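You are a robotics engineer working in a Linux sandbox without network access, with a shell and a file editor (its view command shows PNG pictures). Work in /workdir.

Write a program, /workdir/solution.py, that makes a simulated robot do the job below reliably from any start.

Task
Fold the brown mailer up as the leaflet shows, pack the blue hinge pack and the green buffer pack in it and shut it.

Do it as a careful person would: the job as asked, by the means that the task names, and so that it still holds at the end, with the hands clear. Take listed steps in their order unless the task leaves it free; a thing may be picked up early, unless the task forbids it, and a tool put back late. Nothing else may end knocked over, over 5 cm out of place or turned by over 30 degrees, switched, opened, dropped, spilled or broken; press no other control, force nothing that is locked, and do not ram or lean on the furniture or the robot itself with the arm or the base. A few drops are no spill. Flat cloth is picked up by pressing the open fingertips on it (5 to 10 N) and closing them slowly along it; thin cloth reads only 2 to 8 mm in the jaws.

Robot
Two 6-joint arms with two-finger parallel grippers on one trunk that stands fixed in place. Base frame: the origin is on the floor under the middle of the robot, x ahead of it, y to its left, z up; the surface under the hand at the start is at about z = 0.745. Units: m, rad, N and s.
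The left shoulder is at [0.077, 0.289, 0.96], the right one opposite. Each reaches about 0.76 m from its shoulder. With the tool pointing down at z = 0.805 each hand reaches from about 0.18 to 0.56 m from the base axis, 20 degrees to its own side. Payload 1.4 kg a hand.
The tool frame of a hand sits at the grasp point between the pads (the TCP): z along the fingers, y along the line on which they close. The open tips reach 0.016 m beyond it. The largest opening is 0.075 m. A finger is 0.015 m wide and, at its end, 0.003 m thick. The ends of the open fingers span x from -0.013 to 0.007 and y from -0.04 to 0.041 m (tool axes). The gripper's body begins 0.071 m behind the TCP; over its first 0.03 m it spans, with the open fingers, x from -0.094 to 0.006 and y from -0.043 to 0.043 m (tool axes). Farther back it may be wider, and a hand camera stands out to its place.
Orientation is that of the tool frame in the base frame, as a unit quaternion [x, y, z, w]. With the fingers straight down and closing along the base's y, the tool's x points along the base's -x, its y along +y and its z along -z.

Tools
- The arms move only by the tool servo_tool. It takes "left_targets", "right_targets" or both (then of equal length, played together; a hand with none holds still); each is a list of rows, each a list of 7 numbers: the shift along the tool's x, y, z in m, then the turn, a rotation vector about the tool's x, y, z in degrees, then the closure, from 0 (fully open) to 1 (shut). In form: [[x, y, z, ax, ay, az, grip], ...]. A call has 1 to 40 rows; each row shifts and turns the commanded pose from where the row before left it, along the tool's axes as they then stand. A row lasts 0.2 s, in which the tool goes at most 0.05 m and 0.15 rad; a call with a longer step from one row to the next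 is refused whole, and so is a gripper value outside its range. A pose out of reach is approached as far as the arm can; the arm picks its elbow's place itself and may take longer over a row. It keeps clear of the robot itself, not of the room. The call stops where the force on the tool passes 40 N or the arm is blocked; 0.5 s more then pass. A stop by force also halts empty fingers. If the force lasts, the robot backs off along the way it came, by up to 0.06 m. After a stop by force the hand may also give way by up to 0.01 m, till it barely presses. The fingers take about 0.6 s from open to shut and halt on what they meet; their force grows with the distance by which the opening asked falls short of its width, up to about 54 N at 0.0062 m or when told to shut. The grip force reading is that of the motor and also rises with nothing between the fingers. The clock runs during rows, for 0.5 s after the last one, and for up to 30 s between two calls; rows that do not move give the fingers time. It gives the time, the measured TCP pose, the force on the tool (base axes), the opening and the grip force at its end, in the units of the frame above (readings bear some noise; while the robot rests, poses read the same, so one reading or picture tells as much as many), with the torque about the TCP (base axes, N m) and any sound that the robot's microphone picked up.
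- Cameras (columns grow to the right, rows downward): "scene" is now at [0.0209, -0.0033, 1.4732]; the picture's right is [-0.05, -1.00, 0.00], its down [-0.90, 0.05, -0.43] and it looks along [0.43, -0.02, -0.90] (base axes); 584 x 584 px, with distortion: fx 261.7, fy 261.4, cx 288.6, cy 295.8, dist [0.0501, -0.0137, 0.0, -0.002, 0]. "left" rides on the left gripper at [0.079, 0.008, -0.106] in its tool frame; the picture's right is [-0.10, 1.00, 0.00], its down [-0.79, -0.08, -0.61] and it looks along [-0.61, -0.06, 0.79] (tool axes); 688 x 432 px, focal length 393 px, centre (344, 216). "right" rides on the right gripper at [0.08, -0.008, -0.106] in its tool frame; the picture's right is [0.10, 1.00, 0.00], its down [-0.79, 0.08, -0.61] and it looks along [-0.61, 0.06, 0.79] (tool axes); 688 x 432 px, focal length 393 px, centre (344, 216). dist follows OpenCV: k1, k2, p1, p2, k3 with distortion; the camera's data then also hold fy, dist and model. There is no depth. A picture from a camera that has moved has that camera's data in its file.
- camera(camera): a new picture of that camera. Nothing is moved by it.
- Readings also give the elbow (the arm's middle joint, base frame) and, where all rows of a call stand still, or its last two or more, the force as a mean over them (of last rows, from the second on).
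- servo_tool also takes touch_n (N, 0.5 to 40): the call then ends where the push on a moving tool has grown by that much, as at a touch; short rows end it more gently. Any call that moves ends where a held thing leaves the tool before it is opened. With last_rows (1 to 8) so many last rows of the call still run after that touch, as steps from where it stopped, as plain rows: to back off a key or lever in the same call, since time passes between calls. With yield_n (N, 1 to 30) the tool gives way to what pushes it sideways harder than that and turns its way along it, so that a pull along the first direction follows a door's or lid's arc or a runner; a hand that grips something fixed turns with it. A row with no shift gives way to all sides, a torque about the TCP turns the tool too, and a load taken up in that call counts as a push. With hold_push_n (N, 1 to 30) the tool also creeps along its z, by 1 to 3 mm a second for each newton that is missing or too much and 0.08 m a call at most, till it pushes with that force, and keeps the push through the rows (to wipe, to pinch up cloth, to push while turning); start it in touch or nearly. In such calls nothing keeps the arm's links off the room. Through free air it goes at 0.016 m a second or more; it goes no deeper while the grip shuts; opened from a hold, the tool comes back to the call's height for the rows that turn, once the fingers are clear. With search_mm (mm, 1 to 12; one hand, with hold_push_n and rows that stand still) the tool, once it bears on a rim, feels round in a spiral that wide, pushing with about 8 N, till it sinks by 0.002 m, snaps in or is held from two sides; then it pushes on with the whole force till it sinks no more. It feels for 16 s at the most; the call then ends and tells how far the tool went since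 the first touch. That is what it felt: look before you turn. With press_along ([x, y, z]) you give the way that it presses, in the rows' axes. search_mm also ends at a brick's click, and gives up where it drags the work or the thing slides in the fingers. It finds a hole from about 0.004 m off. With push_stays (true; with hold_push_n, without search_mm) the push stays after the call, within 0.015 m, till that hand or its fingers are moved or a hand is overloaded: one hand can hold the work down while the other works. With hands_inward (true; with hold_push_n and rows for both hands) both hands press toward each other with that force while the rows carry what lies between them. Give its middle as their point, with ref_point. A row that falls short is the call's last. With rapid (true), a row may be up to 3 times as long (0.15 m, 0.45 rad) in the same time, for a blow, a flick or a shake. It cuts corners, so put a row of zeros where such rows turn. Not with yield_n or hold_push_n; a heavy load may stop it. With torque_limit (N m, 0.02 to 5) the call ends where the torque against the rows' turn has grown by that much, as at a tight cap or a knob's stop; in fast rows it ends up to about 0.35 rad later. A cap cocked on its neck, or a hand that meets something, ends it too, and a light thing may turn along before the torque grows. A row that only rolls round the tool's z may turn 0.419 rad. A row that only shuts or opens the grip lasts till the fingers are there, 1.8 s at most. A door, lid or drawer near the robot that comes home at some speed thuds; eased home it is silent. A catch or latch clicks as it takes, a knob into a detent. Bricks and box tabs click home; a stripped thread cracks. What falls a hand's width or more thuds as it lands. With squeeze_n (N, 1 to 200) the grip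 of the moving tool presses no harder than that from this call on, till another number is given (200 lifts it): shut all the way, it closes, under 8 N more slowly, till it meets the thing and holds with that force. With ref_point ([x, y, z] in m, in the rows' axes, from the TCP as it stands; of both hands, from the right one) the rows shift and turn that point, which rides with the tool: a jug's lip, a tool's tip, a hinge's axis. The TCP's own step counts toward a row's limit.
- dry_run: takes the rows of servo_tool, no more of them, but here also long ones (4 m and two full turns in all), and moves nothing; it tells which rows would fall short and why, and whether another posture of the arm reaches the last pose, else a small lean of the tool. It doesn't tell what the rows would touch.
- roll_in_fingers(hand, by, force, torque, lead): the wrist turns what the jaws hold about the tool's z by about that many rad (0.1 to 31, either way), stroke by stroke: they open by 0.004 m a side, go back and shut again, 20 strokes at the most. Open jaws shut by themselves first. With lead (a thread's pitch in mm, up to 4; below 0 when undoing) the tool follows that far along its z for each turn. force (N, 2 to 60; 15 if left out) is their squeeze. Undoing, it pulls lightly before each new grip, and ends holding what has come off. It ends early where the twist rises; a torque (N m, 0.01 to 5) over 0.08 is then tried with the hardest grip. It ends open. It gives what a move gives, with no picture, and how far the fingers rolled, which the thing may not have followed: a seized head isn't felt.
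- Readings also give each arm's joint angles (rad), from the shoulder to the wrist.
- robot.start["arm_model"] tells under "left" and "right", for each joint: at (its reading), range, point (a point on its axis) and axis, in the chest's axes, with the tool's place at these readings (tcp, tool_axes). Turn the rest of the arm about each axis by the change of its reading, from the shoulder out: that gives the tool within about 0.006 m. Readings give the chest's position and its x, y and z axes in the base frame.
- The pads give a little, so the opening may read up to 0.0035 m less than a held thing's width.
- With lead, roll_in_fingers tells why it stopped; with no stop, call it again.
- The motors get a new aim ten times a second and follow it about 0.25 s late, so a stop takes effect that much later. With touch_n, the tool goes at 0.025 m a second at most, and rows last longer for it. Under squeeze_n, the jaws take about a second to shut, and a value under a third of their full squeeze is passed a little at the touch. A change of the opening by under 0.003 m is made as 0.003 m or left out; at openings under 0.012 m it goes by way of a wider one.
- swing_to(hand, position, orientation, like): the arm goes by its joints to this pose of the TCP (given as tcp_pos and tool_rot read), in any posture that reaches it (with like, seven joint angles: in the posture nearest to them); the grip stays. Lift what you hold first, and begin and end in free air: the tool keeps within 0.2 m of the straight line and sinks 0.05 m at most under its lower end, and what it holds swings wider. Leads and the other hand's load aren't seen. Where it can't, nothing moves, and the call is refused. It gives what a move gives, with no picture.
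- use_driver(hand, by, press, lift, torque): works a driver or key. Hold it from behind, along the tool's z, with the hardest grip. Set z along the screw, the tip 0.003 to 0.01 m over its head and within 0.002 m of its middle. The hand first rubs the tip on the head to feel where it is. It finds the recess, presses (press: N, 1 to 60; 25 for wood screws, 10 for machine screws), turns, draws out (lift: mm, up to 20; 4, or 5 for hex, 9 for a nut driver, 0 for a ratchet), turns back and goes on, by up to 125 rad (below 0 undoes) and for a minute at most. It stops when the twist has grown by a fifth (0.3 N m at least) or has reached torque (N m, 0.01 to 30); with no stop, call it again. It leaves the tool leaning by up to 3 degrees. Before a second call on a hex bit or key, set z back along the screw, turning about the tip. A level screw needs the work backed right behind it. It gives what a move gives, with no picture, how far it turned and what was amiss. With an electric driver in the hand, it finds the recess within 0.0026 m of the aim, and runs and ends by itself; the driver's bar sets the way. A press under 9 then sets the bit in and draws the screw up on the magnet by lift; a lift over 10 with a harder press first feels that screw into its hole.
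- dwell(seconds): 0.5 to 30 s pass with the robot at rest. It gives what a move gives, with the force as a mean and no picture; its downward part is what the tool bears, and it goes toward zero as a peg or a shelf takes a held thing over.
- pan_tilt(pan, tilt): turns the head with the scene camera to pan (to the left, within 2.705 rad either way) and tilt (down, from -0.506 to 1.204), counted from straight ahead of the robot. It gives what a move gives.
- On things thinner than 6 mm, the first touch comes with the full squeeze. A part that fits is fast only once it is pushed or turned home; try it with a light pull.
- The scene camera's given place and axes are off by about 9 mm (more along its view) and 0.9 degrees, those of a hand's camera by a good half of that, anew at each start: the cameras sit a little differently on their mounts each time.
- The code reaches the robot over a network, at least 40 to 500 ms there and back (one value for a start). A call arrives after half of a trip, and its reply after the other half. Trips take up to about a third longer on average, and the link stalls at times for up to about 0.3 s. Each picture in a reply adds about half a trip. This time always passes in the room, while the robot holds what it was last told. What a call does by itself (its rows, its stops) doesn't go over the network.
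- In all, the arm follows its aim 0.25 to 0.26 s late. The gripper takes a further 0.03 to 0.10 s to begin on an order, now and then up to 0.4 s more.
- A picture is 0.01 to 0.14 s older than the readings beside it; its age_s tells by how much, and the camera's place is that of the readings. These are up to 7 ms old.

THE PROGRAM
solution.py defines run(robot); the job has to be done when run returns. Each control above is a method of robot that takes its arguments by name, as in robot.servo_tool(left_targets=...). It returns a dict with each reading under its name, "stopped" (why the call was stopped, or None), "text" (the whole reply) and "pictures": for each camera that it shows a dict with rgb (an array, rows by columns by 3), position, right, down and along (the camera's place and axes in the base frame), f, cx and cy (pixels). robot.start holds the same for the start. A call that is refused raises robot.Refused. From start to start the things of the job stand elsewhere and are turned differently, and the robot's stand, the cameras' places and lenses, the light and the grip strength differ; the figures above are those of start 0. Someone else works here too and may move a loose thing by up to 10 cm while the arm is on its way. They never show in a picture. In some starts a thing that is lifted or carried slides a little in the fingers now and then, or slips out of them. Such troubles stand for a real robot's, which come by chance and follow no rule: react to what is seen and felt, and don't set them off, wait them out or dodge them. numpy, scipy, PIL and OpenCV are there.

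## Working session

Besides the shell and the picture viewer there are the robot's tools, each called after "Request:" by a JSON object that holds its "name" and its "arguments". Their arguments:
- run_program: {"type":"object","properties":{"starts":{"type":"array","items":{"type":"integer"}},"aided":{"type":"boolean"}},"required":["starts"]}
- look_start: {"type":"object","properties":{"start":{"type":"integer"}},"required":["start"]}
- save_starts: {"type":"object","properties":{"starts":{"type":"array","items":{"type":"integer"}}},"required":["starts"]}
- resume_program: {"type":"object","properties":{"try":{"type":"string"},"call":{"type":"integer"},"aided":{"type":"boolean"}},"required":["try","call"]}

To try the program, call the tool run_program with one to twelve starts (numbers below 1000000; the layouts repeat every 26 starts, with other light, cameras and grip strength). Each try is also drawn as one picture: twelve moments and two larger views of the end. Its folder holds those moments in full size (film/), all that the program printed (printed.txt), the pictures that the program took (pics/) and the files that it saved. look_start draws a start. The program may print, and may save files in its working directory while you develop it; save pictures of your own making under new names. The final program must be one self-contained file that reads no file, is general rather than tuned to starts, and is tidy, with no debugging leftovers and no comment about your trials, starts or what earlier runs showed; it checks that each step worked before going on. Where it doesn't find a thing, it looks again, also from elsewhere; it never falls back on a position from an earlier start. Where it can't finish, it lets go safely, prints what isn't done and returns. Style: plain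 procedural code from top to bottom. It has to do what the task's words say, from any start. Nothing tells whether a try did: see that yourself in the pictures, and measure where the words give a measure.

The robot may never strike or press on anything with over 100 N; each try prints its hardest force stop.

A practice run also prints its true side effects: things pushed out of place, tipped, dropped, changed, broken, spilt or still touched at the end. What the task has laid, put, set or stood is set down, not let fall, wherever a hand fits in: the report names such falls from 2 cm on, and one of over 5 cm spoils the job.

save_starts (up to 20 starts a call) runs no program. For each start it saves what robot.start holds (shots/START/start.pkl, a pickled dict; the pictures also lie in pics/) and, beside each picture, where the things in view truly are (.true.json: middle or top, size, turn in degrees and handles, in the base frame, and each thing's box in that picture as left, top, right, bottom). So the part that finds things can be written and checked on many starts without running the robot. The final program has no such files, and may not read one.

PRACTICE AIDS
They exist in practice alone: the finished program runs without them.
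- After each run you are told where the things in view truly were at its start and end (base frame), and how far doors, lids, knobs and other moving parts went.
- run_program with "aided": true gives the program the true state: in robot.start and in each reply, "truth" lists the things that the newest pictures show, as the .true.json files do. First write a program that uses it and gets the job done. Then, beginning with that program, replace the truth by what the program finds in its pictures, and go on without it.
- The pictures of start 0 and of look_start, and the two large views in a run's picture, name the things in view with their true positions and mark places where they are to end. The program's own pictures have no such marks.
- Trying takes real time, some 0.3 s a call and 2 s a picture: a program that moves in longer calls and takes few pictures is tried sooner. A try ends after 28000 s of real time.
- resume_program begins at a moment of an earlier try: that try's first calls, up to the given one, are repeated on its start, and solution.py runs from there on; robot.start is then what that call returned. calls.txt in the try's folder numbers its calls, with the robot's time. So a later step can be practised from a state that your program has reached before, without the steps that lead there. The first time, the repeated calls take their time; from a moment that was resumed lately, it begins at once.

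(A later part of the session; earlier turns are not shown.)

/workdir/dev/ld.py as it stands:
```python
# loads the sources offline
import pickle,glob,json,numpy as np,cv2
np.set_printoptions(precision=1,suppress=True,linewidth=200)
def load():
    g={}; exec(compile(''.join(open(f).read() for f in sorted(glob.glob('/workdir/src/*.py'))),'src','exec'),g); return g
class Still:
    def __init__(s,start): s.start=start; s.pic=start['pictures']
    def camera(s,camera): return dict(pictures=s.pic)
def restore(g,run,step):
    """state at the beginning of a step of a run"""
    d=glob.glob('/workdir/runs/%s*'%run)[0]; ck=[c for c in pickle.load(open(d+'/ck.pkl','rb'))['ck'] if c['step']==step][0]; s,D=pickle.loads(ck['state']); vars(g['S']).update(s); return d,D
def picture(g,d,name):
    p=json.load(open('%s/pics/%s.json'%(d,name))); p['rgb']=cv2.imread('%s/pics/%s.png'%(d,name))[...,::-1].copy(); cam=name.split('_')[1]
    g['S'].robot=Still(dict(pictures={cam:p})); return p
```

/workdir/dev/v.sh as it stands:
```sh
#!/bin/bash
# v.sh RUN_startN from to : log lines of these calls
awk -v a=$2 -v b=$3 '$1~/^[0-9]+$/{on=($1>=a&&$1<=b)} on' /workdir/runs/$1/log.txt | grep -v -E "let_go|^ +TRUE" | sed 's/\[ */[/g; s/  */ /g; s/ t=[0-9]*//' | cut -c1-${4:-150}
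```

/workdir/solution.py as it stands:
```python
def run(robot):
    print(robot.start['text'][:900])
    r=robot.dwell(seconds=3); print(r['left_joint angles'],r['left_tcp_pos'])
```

```bash
cd /workdir; cat src/c_packs_see.py src/e_packs.py src/f_lid.py
```

```text
# ------------------------------------------------------------------------------- finding the packs

def pack_colour(view, name):
    """The pixels that have a pack's colour, judged against the grey of the table beside the mailer."""
    x, y = np.meshgrid(np.arange(260, 560, 10), np.r_[-520:-130:10, 140:530:10])
    table = pick(view.colour, project(view, np.stack([x, y, np.full_like(x, TABLE)], axis=-1)))
    table = table[table.mean(2) > 0.45]
    colour = view.colour / (np.median(table, axis=0) if len(table) else 1)
    channel = PACKS[name][1]
    own, others = colour[..., channel], np.delete(colour, channel, axis=2)
    return (own - others.mean(2) > 0.11 + 0.05 * own) & (own - others.max(2) > 0.07)


def on_level(view, pixels, height):
    """Where the rays of pixels meet a level this high above the table."""
    rays = rays_of(view, pixels)
    return view.position + rays * (S.box['z'] + height - view.position[2]) / np.minimum(rays[:, 2:], -1e-3)


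def coloured_points(view, name, height):
    """Where a pack's colour is seen on a level this high above the table, in the mailer's frame."""
    pixels = np.argwhere(pack_colour(view, name))[:, ::-1]
    axes, origin = frame_of(S.box)
    return (on_level(view, pixels, height) - origin) @ axes if len(pixels) else np.zeros((0, 3))


def spot_of(view, name):
    """The middle of a pack's colour in the mailer's frame, however the pack lies, or None."""
    points = coloured_points(view, name, 20)[:, :2]
    points = points[(np.abs(points) < (200, 520)).all(1)]
    if len(points):
        points = points[np.linalg.norm(points - np.median(points, axis=0), axis=1) < 80]
    return np.percentile(points, (5, 95), axis=0).mean(0) if len(points) > 80 else None


def find_pack(view, name):
    """The x, y and bearing of a pack that lies flat on the table and in full view, or None."""
    width, length, height = PACKS[name][0]
    corners = np.array([(x * length / 2, y * width / 2, z * height)
                        for x in (-1, 1) for y in (-1, 1) for z in (0, 1)])
    directions = np.array([cos(np.arange(0, 360, 15)), sin(np.arange(0, 360, 15))])
    coloured = pack_colour(view, name)
    count, labels = cv2.connectedComponents(np.uint8(grown(coloured, 4)))
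    fits = []
    for label in range(1, count):
        pixels = np.argwhere(coloured & (labels == label))[:, ::-1]
        if len(pixels) < 60:
            continue
        middle, extents = on_level(view, pixels, height).mean(0), (pixels @ directions).max(0)
        if not (200 < middle[0] < 650 and abs(middle[1]) < 650):
            continue
        scale = np.linalg.norm(middle - view.position) / view.lens[0, 0]

        def misfit(place):
            outline = project(view, corners @ rot_z(place[2]).T + [place[0], place[1], S.box['z']])
            return ((outline @ directions).max(0) - extents) * scale - place[3]

        for bearing in (0, 45, 90, 135):
            guess = [*middle[:2], bearing, 0]
            fit = least_squares(misfit, guess, loss='soft_l1', diff_step=1e-3, max_nfev=30)
            fits.append(((fit.fun.std() + abs(fit.x[3]) / 3) / (2.6 + 0.6 * scale), *fit.x[:3]))
    return min(fits)[1:] if fits and min(fits)[0] < 1 else None

# ---------------------------------------------------------------------------------------- the packs

def to_mailer(hand, x, y, bearing):
    """A place on the table and a bearing, from the base frame to a hand's mailer frame."""
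    axes, origin = frame_of(S.box)
    position = axes.T @ (vec(x, y, S.box['z']) - origin)
    return position * [1, SIDE[hand], 1], (bearing - S.box['yaw']) * SIDE[hand]


def can_take(hand, point):
    """Whether a hand reaches a pose, with its bulk clear of the tray and of the upright lid."""
    position, tool = pose_at(hand, joints_for(hand, point.position, point.tool, S.arm[hand].home))
    x, y, z = (BULK @ tool.T + position).T
    misses = np.linalg.norm([position - point.position, rotation_vector(tool @ point.tool.T)], axis=1)
    return misses.max() < 2 and not np.any((y < 128) & (x > -85) & (z < 90) | (y < 175) & (x > 45))


def hovering(grasp):
    return at(grasp.position + grasp.tool @ [30, 0, -78], grasp.tool, OPEN)


def plan_grasp(hand, place, pitch):
    """A pitched grasp across a pack's width that keeps the hand's camera off the robot, or None."""
    x, y, bearing = place
    bearing = (bearing + 90) % 180 - 90
    for heading in (bearing, bearing - np.copysign(180, bearing)):
        middle, azimuth = to_mailer(hand, x, y, heading)
        grasp = at(middle + [0, 0, 7], pointing(azimuth, pitch, azimuth), OPEN)
        camera = x - (96 * cos(pitch) + 162 * sin(pitch)) * cos(heading) - 20 * abs(sin(heading))
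        poses = (grasp, moved(grasp, z=70), grasp if pitch else hovering(grasp))
        if camera > TRUNK and abs(heading) < 120 and all(can_take(hand, pose) for pose in poses):
            return grasp
    return None


def drag_pack(hand, start, end):
    """Slides a pack with the shut fingertips on its top; one that leans or stands on edge is laid flat."""
    go(hand, at((min(start[0], -8), start[1], 130), pointing(0, 38), 0), at((*start, 75)))
    for z in range(60, 0, -8):
        go(hand, at((*start, z)), step=5)
        if where(hand)[2] > z + 4:
            break
    go(hand, pressing(at((*start, where(hand)[2])), 4), pressing(at((*end, 22)), 4), step=6)
    lag = np.clip(end - where(hand)[:2], -20, 20)
    go(hand, moved(aim(hand), *lag), step=4)
    lift_off(hand, -15, 0, 110)


def search_pack(name):
    """A hand and a place where it can take a pack. One that lies badly is first drawn into the open."""
    for _ in range(3):
        view = survey()
        place, spot = find_pack(view, name), spot_of(view, name)
        for hand in HANDS:
            for x, y in ((330, 330), (470, 330), (400, 450), (300, 200)):
                if place is None and spot is None:
                    go(hand, at(to_mailer(hand, x, SIDE[hand] * y, 0)[0] + [0, 0, 220], pointing(0, 0), OPEN))
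                    view = look(hand)
                    place, spot = find_pack(view, name), spot_of(view, name)
            park(hand)
        require(place or spot is not None, f'the {name} is not to be seen')
        x, y = to_mailer('left', *place)[0][:2] if place else spot
        hand = 'left' if y > 0 else 'right'
        if place and abs(y) > 190 and plan_grasp(hand, place, 0):
            return hand, place
        drag_pack(hand, (x, abs(y)), (np.clip(x, -50, -10), 300 if abs(abs(y) - 300) > 40 else 370))
    raise RuntimeError(f'the {name} cannot be taken as it lies')


def look_closely(hand, name, place):
    """A pack's place as the hand's camera sees it from just above; the pack may have been moved."""
    for _ in range(3):
        upright = plan_grasp(hand, place, 0)
        require(upright, f'the {name} lies out of reach')
        go(hand, moved(hovering(upright), z=50), hovering(upright))
        before, place = place, find_pack(look(hand), name)
        require(place, f'the {name} is not where it was')
        if np.hypot(place[0] - before[0], place[1] - before[1]) < 15:
            break
    return place


def offset_in_jaws(hand, name):
    """How far the middle of the held pack lies ahead of the fingertips, judged by its near end."""
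    width, length, _ = PACKS[name][0]
    require(abs(opening(hand) - width) < 6, f'the {name} is not in the jaws')
    position, tool = pose_at(hand, settled_joints(hand))
    points = coloured_points(look(hand), name, max(0, position[2] - 5)) * [1, SIDE[hand], 1] - position
    ahead = points[np.abs(points @ tool[:, 1]) < width / 3] @ np.cross(tool[:, 1], [0, 0, 1])
    offset = np.percentile(ahead, 1) + length / 2 if len(ahead) > 500 else np.inf
    require(abs(offset) < 14, f'the {name} sits badly in the jaws')
    return offset


def take_pack(hand, name, grasp):
    require(grasp, f'the {name} lies out of reach')
    go(hand, moved(grasp, z=70), moved(grasp, z=30))
    go(hand, grasp, step=10)
    go(hand, at(gap=0), squeeze_n=20)
    offset_in_jaws(hand, name)


def put_in(name, y):
    """Lays a pack lengthwise in the tray, this far to the left of its middle.

    The hand is pitched to clear the upright lid. A pack that cannot be taken so is first turned square.
    """
    hand, place = search_pack(name)
    place = look_closely(hand, name, place)
    if plan_grasp(hand, place, 28) is None:
        take_pack(hand, name, plan_grasp(hand, place, 0))
        aside = SIDE[hand] * np.clip(aim(hand).position[1], 280, 380)
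        place = (S.box['x'] - 20, S.box['y'] + aside, S.box['yaw'])
        go(hand, at(to_mailer(hand, *place)[0] + [0, 0, 7], pointing(0, 0)), step=12)
        go(hand, at(gap=OPEN), squeeze_n=200)
        go(hand, moved(aim(hand), z=80))
        place = look_closely(hand, name, place)
    take_pack(hand, name, plan_grasp(hand, place, 28))
    held = aim(hand)
    go(hand, moved(held, z=25), at((-8, max(240, held.position[1]), 35), pointing(0, 28)), at((-8, 230, 35)))
    spot = vec(4 - offset_in_jaws(hand, name), SIDE[hand] * y)
    for way in (((-8, 180, 102), (-8, spot[1], 102)), ((*spot, 70), (*spot, 35))):
        go(hand, *map(at, way))
        require(opening(hand) > 40, f'the {name} has slipped out of the jaws')
    go(hand, at((*(2 * spot - where(hand)[:2]), 9)), step=5)
    go(hand, at(gap=opening(hand) + 10), squeeze_n=200)
    go(hand, moved(aim(hand), x=-19, z=120), moved(aim(hand), x=-30, y=200, z=130))


def in_tray(spot):
    return spot is not None and (np.abs(spot) < (75, 100)).all()


def pack(name):
    """Gets a pack into its own half of the tray, clear of the walls where the lid's flaps go in."""
    view = survey()
    spot, other = (spot_of(view, each) for each in sorted(PACKS, key=lambda each: each != name))
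    if not in_tray(spot):
        side = -other[1] if in_tray(other) else 1 if spot is None else spot[1]
        put_in(name, np.copysign(37, side))
        require(in_tray(spot_of(survey(), name)), f'the {name} is not in the tray')

# ------------------------------------------------------------------------------------------ the lid

def on_lid(lid, point):
    """A point on the lid at this angle, given from the middle of its hinge with the lid upright."""
    return vec(66.5, 0, 70) + rot_y(-lid) @ point


def on_tuck(lid, tuck, y, along, outside=0):
    return on_lid(lid, vec(0, y, 128) + rot_y(-tuck) @ vec(outside, 0, along))


def by_tuck(lid, tuck, y=66, gap=None):
    """The jaws round the tuck flap, from the side."""
    return at(on_tuck(lid, tuck, y, 32), rot_y(-lid - tuck) @ pointing(-90, 75, -90), gap)


def by_wing(wing, along=32, gap=None):
    """The jaws round a wing of the upright lid."""
    point = vec(-along * sin(wing), 97 + along * cos(wing), 72)
    return at(on_lid(0, point), pointing(wing - 90, 62, wing - 90), gap)


def behind_wing(wing, gap=40):
    """One fingertip against the outer face of a wing, the other one behind the lid."""
    point = vec(-34 * sin(wing) + 2 * cos(wing) + gap / 2, 97 + 34 * cos(wing) + 2 * sin(wing), 58)
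    return at(on_lid(0, point), pointing(-90, 74, -90), gap)


def squeezing_wing(wing):
    """The jaws closing a wing towards the lid."""
    gap = 36 * sin(wing) + 5
    return at(on_lid(0, vec(1.5 - gap / 2, 97 + 36 * cos(wing), 58)), pointing(-90, 74, -90), gap)


def behind_lid(lid, force=0):
    return at(on_lid(lid, vec(5, 30, 100)), pointing(-104, 56, -104), 0, rot_y(-lid) @ [-force, 0, 0])


def front_tip_on_tuck(lid, tuck, pitch):
    tool = pointing(0, pitch, -90)
    return at(on_tuck(lid, tuck, 22, 36, 1.5) + 29 * tool[:, 1], tool, 58)


def astride(lid, tuck, force):
    """One fingertip on the tuck flap and one on the lid, so that the jaws set the angle between them."""
    front, back = on_tuck(lid, tuck, 22, 36, 1.5), on_lid(lid, vec(1.5, 22, 96))
    span = back - front
    tool = pointing(0, np.degrees(np.arctan2(span[2], span[0])), -90)
    return at((front + back) / 2, tool, np.linalg.norm(span), (force, 0, -force / 3))


def back_tip_on_lid(lid, pitch, gap, force):
    tool = pointing(0, pitch, -90)
    return pressing(at(on_lid(lid, vec(1.5, 22, 96)) - tool[:, 1] * gap / 2, tool, gap), force)


def steady(hand, x=-30):
    """Holds the tray down by the top of a side wall, whose outer edge nests between the fingertips."""
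    for y in (106, 102, 110):
        top = across(y, 71, 30, 5, pitch=20, x=x)
        go(hand, moved(top, y=45, z=70), moved(top, z=15))
        go(hand, moved(top, z=3), pressing(top, 7), step=4)
        if where(hand)[2] > 57:
            go(hand, pressing(top, 25))
        if where(hand)[2] > 50:
            return
        go(hand, at(where(hand)), at(where(hand) + [0, 20, 90]))
    raise RuntimeError(f'the {hand} hand slips off the side wall')


def fold_tuck(hand):
    survey()
    grip_side_wall(OTHER[hand], 18, -36)
    tuck = S.box['tuck']
    go(hand, by_tuck(0, tuck, 170, 45), by_tuck(0, tuck))
    require(pinch(hand), 'the tuck flap is not in the jaws')
    go(hand, *(by_tuck(-angle / 7, angle) for angle in range(20, 141, 20) if angle > tuck), step=12)
    wait(10)
    go(hand, by_tuck(-10, 115), by_tuck(-3, 95), by_tuck(3, 78), step=12)
    go(hand, at(gap=37))
    go(hand, by_tuck(0, 78, 170))
    park(hand)
    free_side_wall(OTHER[hand])
    survey({'tuck': 75}, {'tuck': 45}, {'tuck': 10})
    require(S.box['tuck'] > 55, 'the tuck flap has not stayed bent')


def fold_wing(hand):
    """Bends a wing of the lid in, then squeezes it right over so that it stays square."""
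    name = f'{hand} wing'
    survey()
    steady(OTHER[hand])
    if S.box[name] < 30:
        go(hand, by_wing(0, 110, 45), by_wing(0))
        require(pinch(hand), f'the {name} is not in the jaws')
        go(hand, *(by_wing(angle) for angle in (20, 40, 60, 82)), step=12)
        wait(8)
        go(hand, by_wing(62), by_wing(45), step=12)
        go(hand, at(gap=30))
        go(hand, by_wing(40, 105))
    start = behind_wing(20)
    go(hand, moved(start, -20, 70, 10), moved(start, y=40), moved(start, y=5))
    go(hand, *(behind_wing(angle) for angle in (40, 60, 80, 100, 120)), step=10)
    go(hand, *(squeezing_wing(angle) for angle in (130, 140, 162)), step=8)
    wait(10)
    go(hand, squeezing_wing(135), behind_wing(110, 44), behind_wing(80, 46), step=10)
    go(hand, moved(behind_wing(80, 46), y=80, z=20))
    park(hand)
    lift_off(OTHER[hand], 0, 50, 60)
    survey({name: 88}, {name: 45}, {name: 10})
    require(S.box[name] > 80, f'the {name} has not stayed in')


def measure_lid(hand):
    """Looks at the lid from the side; from above, a half-open lid has the outline of a shut one."""
    survey(*({'lid': angle} for angle in (1, 20, 35, 89)))
    go(hand, at((0, 240, 160), pointing(-90, 15, -90), OPEN))
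    S.box = likeliest(look(hand), [dict(S.box, lid=angle) for angle in range(91, -10, -2)])
    park(hand)
    return S.box['lid']


def tip_lid(hand):
    """Pushes the lid over till its wings are in the tray, so that it stays half shut."""
    survey(*({'lid': angle} for angle in (1, 20, 35)))
    steady(OTHER[hand], 15)
    start = behind_lid(-8)
    go(hand, moved(start, 10, 130, 20), moved(start, y=60), start)
    go(hand, *(behind_lid(angle, 3) for angle in (10, 25, 40, 55, 66)), step=10)
    wait(10)
    go(hand, behind_lid(55), behind_lid(35), moved(behind_lid(35), y=90, z=50))
    park(hand)
    lift_off(OTHER[hand], 0, 50, 60)
    require(measure_lid(OTHER[hand]) > 25, 'the lid has not stayed tipped')


def shut_lid(hand):
    """Bends the tuck flap under, leads it down behind the front wall and presses the lid home."""
    survey()
    steady(OTHER[hand], -5)
    start = front_tip_on_tuck(20, 75, 18)
    go(hand, at(start.position + [-20, 60, 40], pointing(0, 30, -90), start.gap), moved(start, z=20))
    go(hand, *(front_tip_on_tuck(lid, 78, pitch) for lid, pitch in ((30, 15), (40, 12), (48, 10))), step=8)
    go(hand, astride(50, 90, 1), astride(50, 105, 2.5), astride(52, 122, 3.5), step=6, turn=4)
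    go(hand, astride(62, 120, 3.5), astride(69, 116, 3), step=6, turn=3)
    go(hand, back_tip_on_lid(72, 35, 48, 4), back_tip_on_lid(76, 18, 55, 4), back_tip_on_lid(80, 0, 58, 4),
       step=6, turn=4)
    go(hand, back_tip_on_lid(90, 0, 58, 4), back_tip_on_lid(91, 0, 58, 10), step=5)
    wait(25)
    go(hand, back_tip_on_lid(90, 0, 58, 0), back_tip_on_lid(80, 0, 58, 0), step=4)
    lift_off(hand, 0, 0, 90)
    lift_off(OTHER[hand], 0, 50, 60)
    require(measure_lid(OTHER[hand]) > 78, 'the lid has not stayed shut')


# ------------------------------------------------------------------------------------------ the job

STEPS = [
    ('finding the mailer', calibrate),
    ('raising the front and back walls', raise_end_walls),
    ('creasing the front wall', crease_front_wall),
    ('folding in the left ears', fold_ears, 'left'),
    ('folding in the right ears', fold_ears, 'right'),
    ('locking the first side wall', fold_side_wall, 'first'),
    ('locking the second side wall', fold_side_wall, 'second'),
    ('centring the tray', centre_mailer),
    ('packing the blue hinge pack', pack, 'blue hinge pack'),
    ('packing the green buffer pack', pack, 'green buffer pack'),
    ('folding the tuck flap', fold_tuck, 'left'),
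    ('folding in the left wing', fold_wing, 'left'),
    ('folding in the right wing', fold_wing, 'right'),
    ('tipping the lid', tip_lid, 'right'),
    ('shutting the lid', shut_lid, 'right'),
]


def let_go():
    """Sets down a pack, eases both hands, opens them a little, backs them out and parks them."""
    for hand in HANDS:
        if S.arm[hand].gap == 0 and opening(hand) > 40:
            held = aim(hand)
            if play(hand, plan(hand, [moved(held, z=8 - held.position[2])], 5, 5)[0], touch_n=8) is not None:
                take_measured_pose(hand)
        go(hand, at(where(hand)), step=8)
        go(hand, at(gap=min(OPEN, opening(hand) + 20)), squeeze_n=200)
    for hand in HANDS:
        held = aim(hand)
        if held.position[2] < 170 or abs(held.position[1]) < 200:
            go(hand, at(held.position - 60 * held.tool[:, 2] + [0, 0, 10]), step=12)
            go(hand, moved(aim(hand), y=20, z=max(0, 130 - aim(hand).position[2])))
        park(hand)


def attempt(step, *arguments):
    """Runs a step, up to five times; returns what kept it from being done, or None."""
    for _ in range(5):
        try:
            return step(*arguments)
        except Exception as trouble:
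            reason = str(trouble)
        try:
            let_go()
        except (RuntimeError, S.robot.Refused):
            break
    return reason


def run(robot):
    set_up(robot)
    for index, (_, *step) in enumerate(STEPS):
        trouble = attempt(*step)
        if trouble:
            print(f'Not done, because {trouble}:', ', '.join(name for name, *_ in STEPS[index:]))
            return
```

```bash
cd /workdir; dev/v.sh 077_start65 325 420 190
```

```text
327 SURVEY pack:7 at 418 1 0.0 moved -0 -0 q=0.90 miss=596 extra=0 F=88 B=89 Lid=1 
327 SPOT blue [6.1 38. ] true [4.5 36.6 12. ] -0 0
 PLACED [4.5 36.6 12. ] -0.19187940004369175 0
== STEP 9 pack green buffer pack call 327
328 SURVEY pack:2 at 418 1 -0.0 moved 0 -0 q=0.89 miss=598 extra=0 F=88 B=89 Lid=1 
328 SPOT green [77.7 -220.8] true [81.3 -225.4 8. ] 4 0
328 SPOT blue [5.7 38. ] true [4.1 36.7 12. ] -0 0
329 SURVEY search_pack:3 at 418 1 0.0 moved -0 0 q=0.89 miss=594 extra=0 F=88 B=89 Lid=1 
329 PACK green buffer pack scene [501.4 -223.4 5.6] true (array([499.7, -224.2, 752.4]), 4, 0)
329 SPOT green [77.7 -221.8] true [81.4 -225.7 8. ] 4 0
330 r drag_pack:2 [82 225 74] e [-1 0 -1] 0 F [-3 0 1] op 0 | box [0 -1 0] -0 
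331 r drag_pack:4 [81 225 59] e [-2 0 -1] 0 F [0 1 1] op 0 | box [0 -1 0] -0 
332 r drag_pack:4 [82 225 51] e [-1 0 -1] 0 F [0 0 1] op 0 | box [0 -1 0] -0 
333 r drag_pack:4 [81 225 43] e [-2 0 -1] 0 F [1 0 0] op 0 | box [0 -1 0] -0 
334 r drag_pack:4 [82 225 34] e [-1 0 -2] 0 F [0 1 1] op 0 | box [0 -1 0] -0 
335 r drag_pack:4 [81 225 26] e [-3 1 -2] 1 F [-1 0 1] op 0 | box [0 -1 0] -0 
336 r drag_pack:4 [81 225 18] e [-2 1 -2] 0 F [0 0 2] op 0 | box [0 -1 0] -0 
337 r drag_pack:4 [80 225 10] e [-3 0 -2] 1 F [0 0 0] op 0 | box [0 -1 0] -0 
338 r drag_pack:4 [80 225 2] e [-3 0 -2] 1 F [0 1 0] op 0 | box [0 -1 0] -0 
339 r drag_pack:7 [-32 299 8] e [-22 -1 -14] 5 F [1 0 -1] op 0 | box [0 -1 0] -0 
340 r drag_pack:9 [-11 300 7] e [-21 -1 -15] 5 F [-1 0 1] op 0 | box [0 -1 0] -0 
341 r lift_off:3 [-24 298 119] e [1 -2 2] 1 F [0 -1 -1] op 0 | box [0 -1 0] -0 
344 SURVEY search_pack:3 at 418 1 0.1 moved 0 -0 q=0.89 miss=596 extra=0 F=88 B=90 Lid=1 
344 PACK green buffer pack scene None true (array([579.4, -179.2, 752.4]), 6, 0)
344 SPOT green [155.5 -184.6] true [160.8 -180.5 8. ] 6 0
345 r drag_pack:2 [159 185 82] e [4 0 7] 1 F [-2 -1 1] op 0 | box [8 -3 16] 3 TILT 13 Lid=-4 rW=-4
346 r drag_pack:4 [157 184 64] e [2 0 4] 1 F [-1 0 2] op 0 | box [9 -3 20] 3 TILT 17 
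347 r drag_pack:4 [154 185 52] e [-1 1 0] 0 F [-3 0 2] op 0 | box [10 -4 21] 3 TILT 18 
348 r drag_pack:4 [156 185 47] e [0 0 3] 0 F [0 0 1] op 0 | box [10 -4 23] 3 TILT 20 
349 r drag_pack:4 [156 185 39] e [0 0 3] 0 F [0 0 1] op 0 | box [11 -4 24] 3 TILT 21 
350 r drag_pack:4 [159 184 34] e [4 -1 6] 1 F [0 1 2] op 0 | box [12 -4 26] 4 TILT 23 
351 r drag_pack:7 [-33 300 9] e [-23 0 -13] 5 F [1 1 0] op 0 | box [95 17 0] -43 Lid=1 rW=-1
352 r drag_pack:9 [-13 301 7] e [-23 1 -15] 5 F [0 0 1] op 0 | box [95 17 0] -43 
353 r lift_off:3 [-28 302 120] e [-1 2 3] 1 F [-1 0 -2] op 0 | box [95 17 0] -43 
356 SURVEY search_pack:3 at 514 20 -43.3 moved 95 19 q=0.85 miss=547 extra=59 F=88 B=89 Lid=1 
356 PACK green buffer pack scene None true (array([579.4, -179.2, 752.4]), 6, 0)
356 SPOT green [175.4 -103.5] true [184.4 -100.4 8. ] 49 0
357 r drag_pack:2 [174 101 78] e [-1 -2 3] 0 F [-3 -1 0] op 0 | box [56 -24 12] 25 TILT 10 B=88 Lid=-3
358 r drag_pack:4 [175 102 65] e [0 -1 5] 1 F [0 1 2] op 0 | box [57 -23 14] 25 TILT 11 
 ! 360 ["right hand out of reach, approached as far as the arm can: row 11 (row 11: the arm would meet the robot's body; short by 0.005 m and 0.0 rad)"]
 ! REFUSED 361 swing_to it found no way there; nothing moved
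361 r drag_pack:7 [-2 292 19] e [0 0 0] 0 F [1 1 0] op 0 SHORT 12 | box [63 -24 0] 28 
 ! 362 ["right hand out of reach, approached as far as the arm can: row 1 (row 1: the arm would meet the robot's body; short by 0.007 m and 0.0 rad)"]
 ! REFUSED 363 swing_to it found no way there; nothing moved
363 r drag_pack:9 [-2 292 19] e [0 0 0] 0 F [2 0 0] op 0 SHORT 11 | box [63 -24 0] 28 
 ! 364 ["right hand out of reach, approached as far as the arm can: row 2 (row 2: the arm would meet the robot's body; short by 0.006 m and 0.0 rad)"]
 ! REFUSED 365 swing_to it found no way there; nothing moved
365 r lift_off:3 [-4 290 35] e [0 0 0] 0 F [-1 -1 0] op 0 SHORT 95 | box [63 -24 0] 28 
 ! 366 ["right hand out of reach, approached as far as the arm can: row 1 (row 1: the arm would meet the robot's body; short by 0.013 m and 0.035 rad)"]
 ! REFUSED 367 swing_to it found no way there; nothing moved
 ! REFUSED 368 swing_to it found no way there; nothing moved
 ! 377 ["right hand out of reach, approached as far as the arm can: row 1 (row 1: the arm would meet the robot's body; short by 0.009 m and 0.017 rad)"]
 ! REFUSED 378 swing_to it found no way there; nothing moved
382 SURVEY pack:2 at 543 -40 -14.5 moved 30 -61 q=0.81 miss=488 extra=1 F=88 B=88 Lid=1 
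382 SPOT green [72.1 -138.5] true [77.8 -134.8 8. ] 20 0
382 SPOT blue [14.6 37.9] true [12.5 37.2 12. ] 0 0
383 SURVEY search_pack:3 at 543 -41 -14.3 moved -0 -0 q=0.82 miss=487 extra=0 F=88 B=88 Lid=1 
383 PACK green buffer pack scene [584.5 -193. -1.3] true (array([585. , -190.4, 752.4]), 6, 0)
383 SPOT green [70.9 -138.5] true [77.1 -134.9 8. ] 20 0
384 r drag_pack:2 [80 136 80] e [2 -1 5] 1 F [-2 0 0] op 0 | box [14 -7 1] 7 Lid=-4
385 r drag_pack:4 [80 137 62] e [3 0 2] 1 F [0 0 0] op 0 | box [19 -9 0] 9 
386 r drag_pack:4 [76 139 52] e [-1 2 0] 0 F [0 0 1] op 0 | box [20 -9 0] 9 Lid=-2
387 r drag_pack:4 [77 139 44] e [0 1 0] 0 F [-1 0 1] op 0 | box [20 -9 0] 10 
388 r drag_pack:4 [76 139 35] e [-1 2 -1] 1 F [-1 1 1] op 0 | box [21 -9 0] 10 
389 r drag_pack:4 [77 139 28] e [-1 2 0] 0 F [-2 -1 1] op 0 | box [21 -10 0] 10 
390 r drag_pack:4 [78 138 25] e [1 1 5] 0 F [-1 0 3] op 0 | box [21 -9 0] 10 
391 r drag_pack:7 [-14 297 19] e [-4 -3 -3] 1 F [2 2 1] op 0 | box [21 -9 0] 10 
392 r drag_pack:9 [-14 298 18] e [-8 -5 -4] 2 F [-3 1 6] op 0 | box [21 -9 0] 10 
393 r lift_off:3 [-28 298 131] e [1 0 3] 1 F [2 0 -1] op 0 | box [21 -9 0] 10 
396 SURVEY search_pack:3 at 561 -53 -3.9 moved 18 -12 q=0.82 miss=453 extra=0 F=88 B=88 Lid=1 
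396 PACK green buffer pack scene [467.4 -318.6 0.3] true (array([466. , -320. , 752.4]), 1, 0)
396 SPOT green [-81.4 -267.6] true [-76.8 -273.2 8. ] 5 0
397 r look_closely:5 [-106 274 84] e [-1 0 -1] 0 F [-1 0 0] op 75 | box [1 -2 0] -0 
398 PACK green buffer pack right [462.1 -327.5 1.3] true (array([466. , -320. , 752.4]), 1, 0)
399 r take_pack:2 [-82 282 36] e [-2 1 -1] 0 F [0 0 1] op 75 | box [1 -2 0] -0 
400 r take_pack:3 [-82 281 6] e [-2 1 -1] 0 F [-1 0 2] op 75 | box [1 -2 0] -0 
401 r take_pack:4 [-83 280 6] e [-3 -1 -1] 1 F [1 -1 0] op 48 | box [1 -2 0] -0 
402 INJAWS 1.9978993371187883 true [6.2 -4.9 3.4] 0
403 r put_in:17 [-8 229 34] e [0 -1 -1] 0 F [-1 -1 0] op 48 | box [1 -2 0] -0 
404 INJAWS 1.8016103658569307 true [5. -5.4 2.7] 0
405 r put_in:20 [-9 38 101] e [-1 1 -1] 0 F [-4 -1 0] op 48 | box [1 -2 0] -0 
406 r put_in:20 [3 38 35] e [0 1 0] 0 F [0 0 0] op 48 | box [1 -2 0] -0 
407 r put_in:22 [1 37 10] e [-1 1 1] 0 F [0 0 0] op 48 | box [1 -2 0] -0 
408 r put_in:23 [1 37 10] e [-1 1 1] 0 F [0 1 0] op 59 | box [1 -2 0] -0 
409 r put_in:24 [-29 236 139] e [-1 0 0] 0 F [2 0 0] op 59 | box [1 -2 0] -0 
412 SURVEY pack:7 at 561 -53 -4.0 moved -0 -0 q=0.82 miss=772 extra=0 F=88 B=88 Lid=1 
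412 SPOT green [8.4 -33.6] true [7.9 -34.3 11. ] 1 0
 PLACED [7.9 -34.3 11. ] 0.8190782826670939 0
== STEP 10 fold_tuck left call 412
413 SURVEY fold_tuck:1 at 562 -53 -3.9 moved 1 0 q=0.83 miss=768 extra=0 F=88 B=88 Lid=1 
414 r grip_side_wall:2 [-37 104 44] e [-1 -1 -1] 0 F [0 0 1] op 30 | box [0 -2 0] -0 
415 r grip_side_wall:3 [-37 105 44] e [-1 1 -1] 1 F [0 0 1] op 9 | box [0 3 1] -0 
416 r grip_side_wall:4 [-42 105 40] e [-6 0 -5] 1 F [-1 0 20] op 9 | box [0 3 0] -0 
417 l fold_tuck:4 [66 67 249] e [2 0 19] 3 F [2 1 2] op 46 SHORT 3 | box [0 3 1] -0 
418 l fold_tuck:5 [60 65 284] e [-3 -2 55] 8 F [0 2 6] op 3 | box [0 3 0] -0 Tuck=5
420 l fold_tuck:6 [71 62 174] e [-12 -4 0] 4 F [-4 3 3] op 2 | box [1 1 1] -1 B=87 Lid=-8 Tuck=134
```

```bash
cd /workdir; cat dev/mock.py; cat dev/t8.py; cat dev/mk.py
```

```text
# offline rehearsal with a perfect robot: python errors, long rows, IK shortfalls, clearances
import sys; sys.path.insert(0,'/workdir/dev')
from ld import *; import viz
from scipy.spatial import cKDTree
def dense(G): return np.vstack([np.vstack([x,(x[:,None]+x[None]).reshape(-1,3)/2]) if len(x)<17 else np.vstack([x[:13]*t+x[13:]*(1-t) for t in np.linspace(0,1,9)]) for x in G])
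def make(box,lim=(25,35,5),geo=True):
    g=load(); S=g['S']; st=pickle.load(open('/workdir/shots/0/start.pkl','rb')); trace=[]
    class Mock:
        start=st; Refused=KeyError; width=2; t=0
        def swing_to(s,**kw): return S.reply
        def servo_tool(s,**kw):
            r=dict(S.reply,text='heard: click',stopped=None); k=3 if kw.get('rapid') else 1
            for h in g['HANDS']:
                a=S.arm[h]; r[h+'_joint angles']=np.insert(a.joints+g['PLAY']*a.way,2,0); r[h+'_opening']=max(a.gap,s.width)/1e3
                for row in kw.get(h+'_targets',[]):
                    s.t+=.2
                    if np.linalg.norm(row[:3])>.05*k or np.linalg.norm(row[3:6])>8.5*k: print('LONG ROW',h,np.round(row,3))
            s.t+=.7
            return r
        def dwell(s,seconds): s.t+=seconds; return s.servo_tool()
    g['set_up'](Mock()); S.box=g['flat_blank'](*box[:2],745,box[2] if len(box)>2 else 0)
    def survey(*gs):
        for h in g['HANDS']: g['park'](h)
        if gs: S.box.update(gs[g['pick_guess'](gs)])
    g['survey']=survey; g['pick_guess']=lambda gs:0; jf=g['joints_for']; go=g['go']
    def joints_for(h,p,R,q):
        q=jf(h,p,R,q); pp,RR=g['pose_at'](h,q); trace.append((h,q,np.linalg.norm(p-pp),np.linalg.norm(g['rotation_vector'](R@RR.T)))); return q
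    def parts(h,q,op):
        a=S.arm[h]; R=np.eye(3); t=a.chest; P=[];A=[]
        for ax,pt,d in zip(a.axes,a.points,q-a.home):
            P.append(R@pt+t);A.append(R@ax); r=g['rotation'](ax*np.degrees(d)); t=R@(pt-r@pt)+t; R=R@r
        p,R,_=g['forward'](h,q); wc=p+R@[-44,0,-182]; d=(P[4]-wc)/np.linalg.norm(P[4]-wc)
        return [x@R.T+p for x in viz.gripper(op)]+[viz.cyl(wc+d*30,wc+d*88,31),viz.cyl(P[3]-A[3]*35,P[3]+A[3]*35,31),viz.cyl(P[3],P[2],28)]
    def go2(h,*way,**kw):
        trace.clear(); op=S.arm[h].gap; go(h,*way,**kw); w=[999,999,999,0,0]; o=g['OTHER'][h]; f=sys._getframe(1)
        O=cKDTree(dense(parts(o,S.arm[o].joints,S.arm[o].gap))) if geo else None
        for _,q,e0,e1 in trace[::2]+trace[-1:]:
            w[3:]=max(w[3],e0),max(w[4],e1)
            if not geo: continue
            C=parts(h,q,min(op,S.arm[h].gap)); A=dense(C); d=np.linalg.norm(np.maximum(0,np.c_[A[:,0]-160,np.abs(A[:,2]-848)-18,np.abs(A[:,1])-350]),axis=1).min()
            w[:3]=min(w[0],d),min(w[1],O.query(A)[0].min()),min(w[2],min(x[:,2].min() for x in C[10:])-745)
        if w[0]<lim[0] or w[1]<lim[1] or w[2]<lim[2] or w[3]>2 or w[4]>3: print(box,f.f_code.co_name,f.f_lineno-f.f_code.co_firstlineno,h,g['aim'](h).position.round(),'plate %.0f hands %.0f table %.0f ik %.0f %.0f'%tuple(w))
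    g['joints_for']=joints_for; g['go']=go2
    return g
if __name__=='__main__':
  for box in eval(sys.argv[1]):
    g=make(box); S=g['S']; n=[0]
    for name,step,*a in g['STEPS'][1:]:
        n[0]=0
        def pg(gs):
            n[0]+=1
            return -1 if step.__name__=='fold_side_wall' and n[0]==1 else 0
        g['pick_guess']=pg; S.robot.width=2
        if step.__name__=='pack':
            c=[0]; S.robot.width=g['PACKS'][a[0]][0][0]; g['look']=lambda c:None
            g['place_in_tray']=lambda v,n:(c.__setitem__(0,c[0]+1),None if c[0]==1 else 1)[1]; g['find_pack']=lambda v,n:(340,330 if a[1]>0 else -300,20)
        step(*a)
    print(box,'time %.0f'%S.robot.t)
# clearances of the first steps
import sys; sys.path.insert(0,'/workdir/dev')
from mock import *
for box in eval(sys.argv[1]):
    g=make(box,lim=(20,20,-3)); S=g['S']; S.lead='left' if box[1]<0 else 'right'; g['require']=lambda c,t:None
    g['raise_end_walls']()
# mk.py [final] [RUN:step] [until=N] : builds solution.py
import sys,glob,pickle
s=''.join(open(f).read() for f in sorted(glob.glob('/workdir/src/*.py'))); A=sys.argv[1:]
if 'final' not in A:
    res=None; until=None
    for a in A:
        if a.startswith('until='): until=int(a[6:])
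        elif ':' in a:
            run,step=a.split(':'); d=glob.glob('/workdir/runs/%s*'%run); assert len(d)==1,d
            ck=[c for c in pickle.load(open(d[0]+'/ck.pkl','rb'))['ck'] if c['tag']=='step' and c['step']==int(step)][0]; res=pickle.dumps(ck); print('resume',d[0].split('/')[-1],'call',ck['call'],'t',ck['t'])
    s+=open('/workdir/dev/hooks.py').read()+'RESUME=%r\nUNTIL=%r\n'%(res,until)
    s+=''.join(open('/workdir/dev/'+a).read() for a in A if a.endswith('.py'))
compile(s,'solution.py','exec'); open('/workdir/solution.py','w').write(s); print(len(s.split('\n')),'lines')
```

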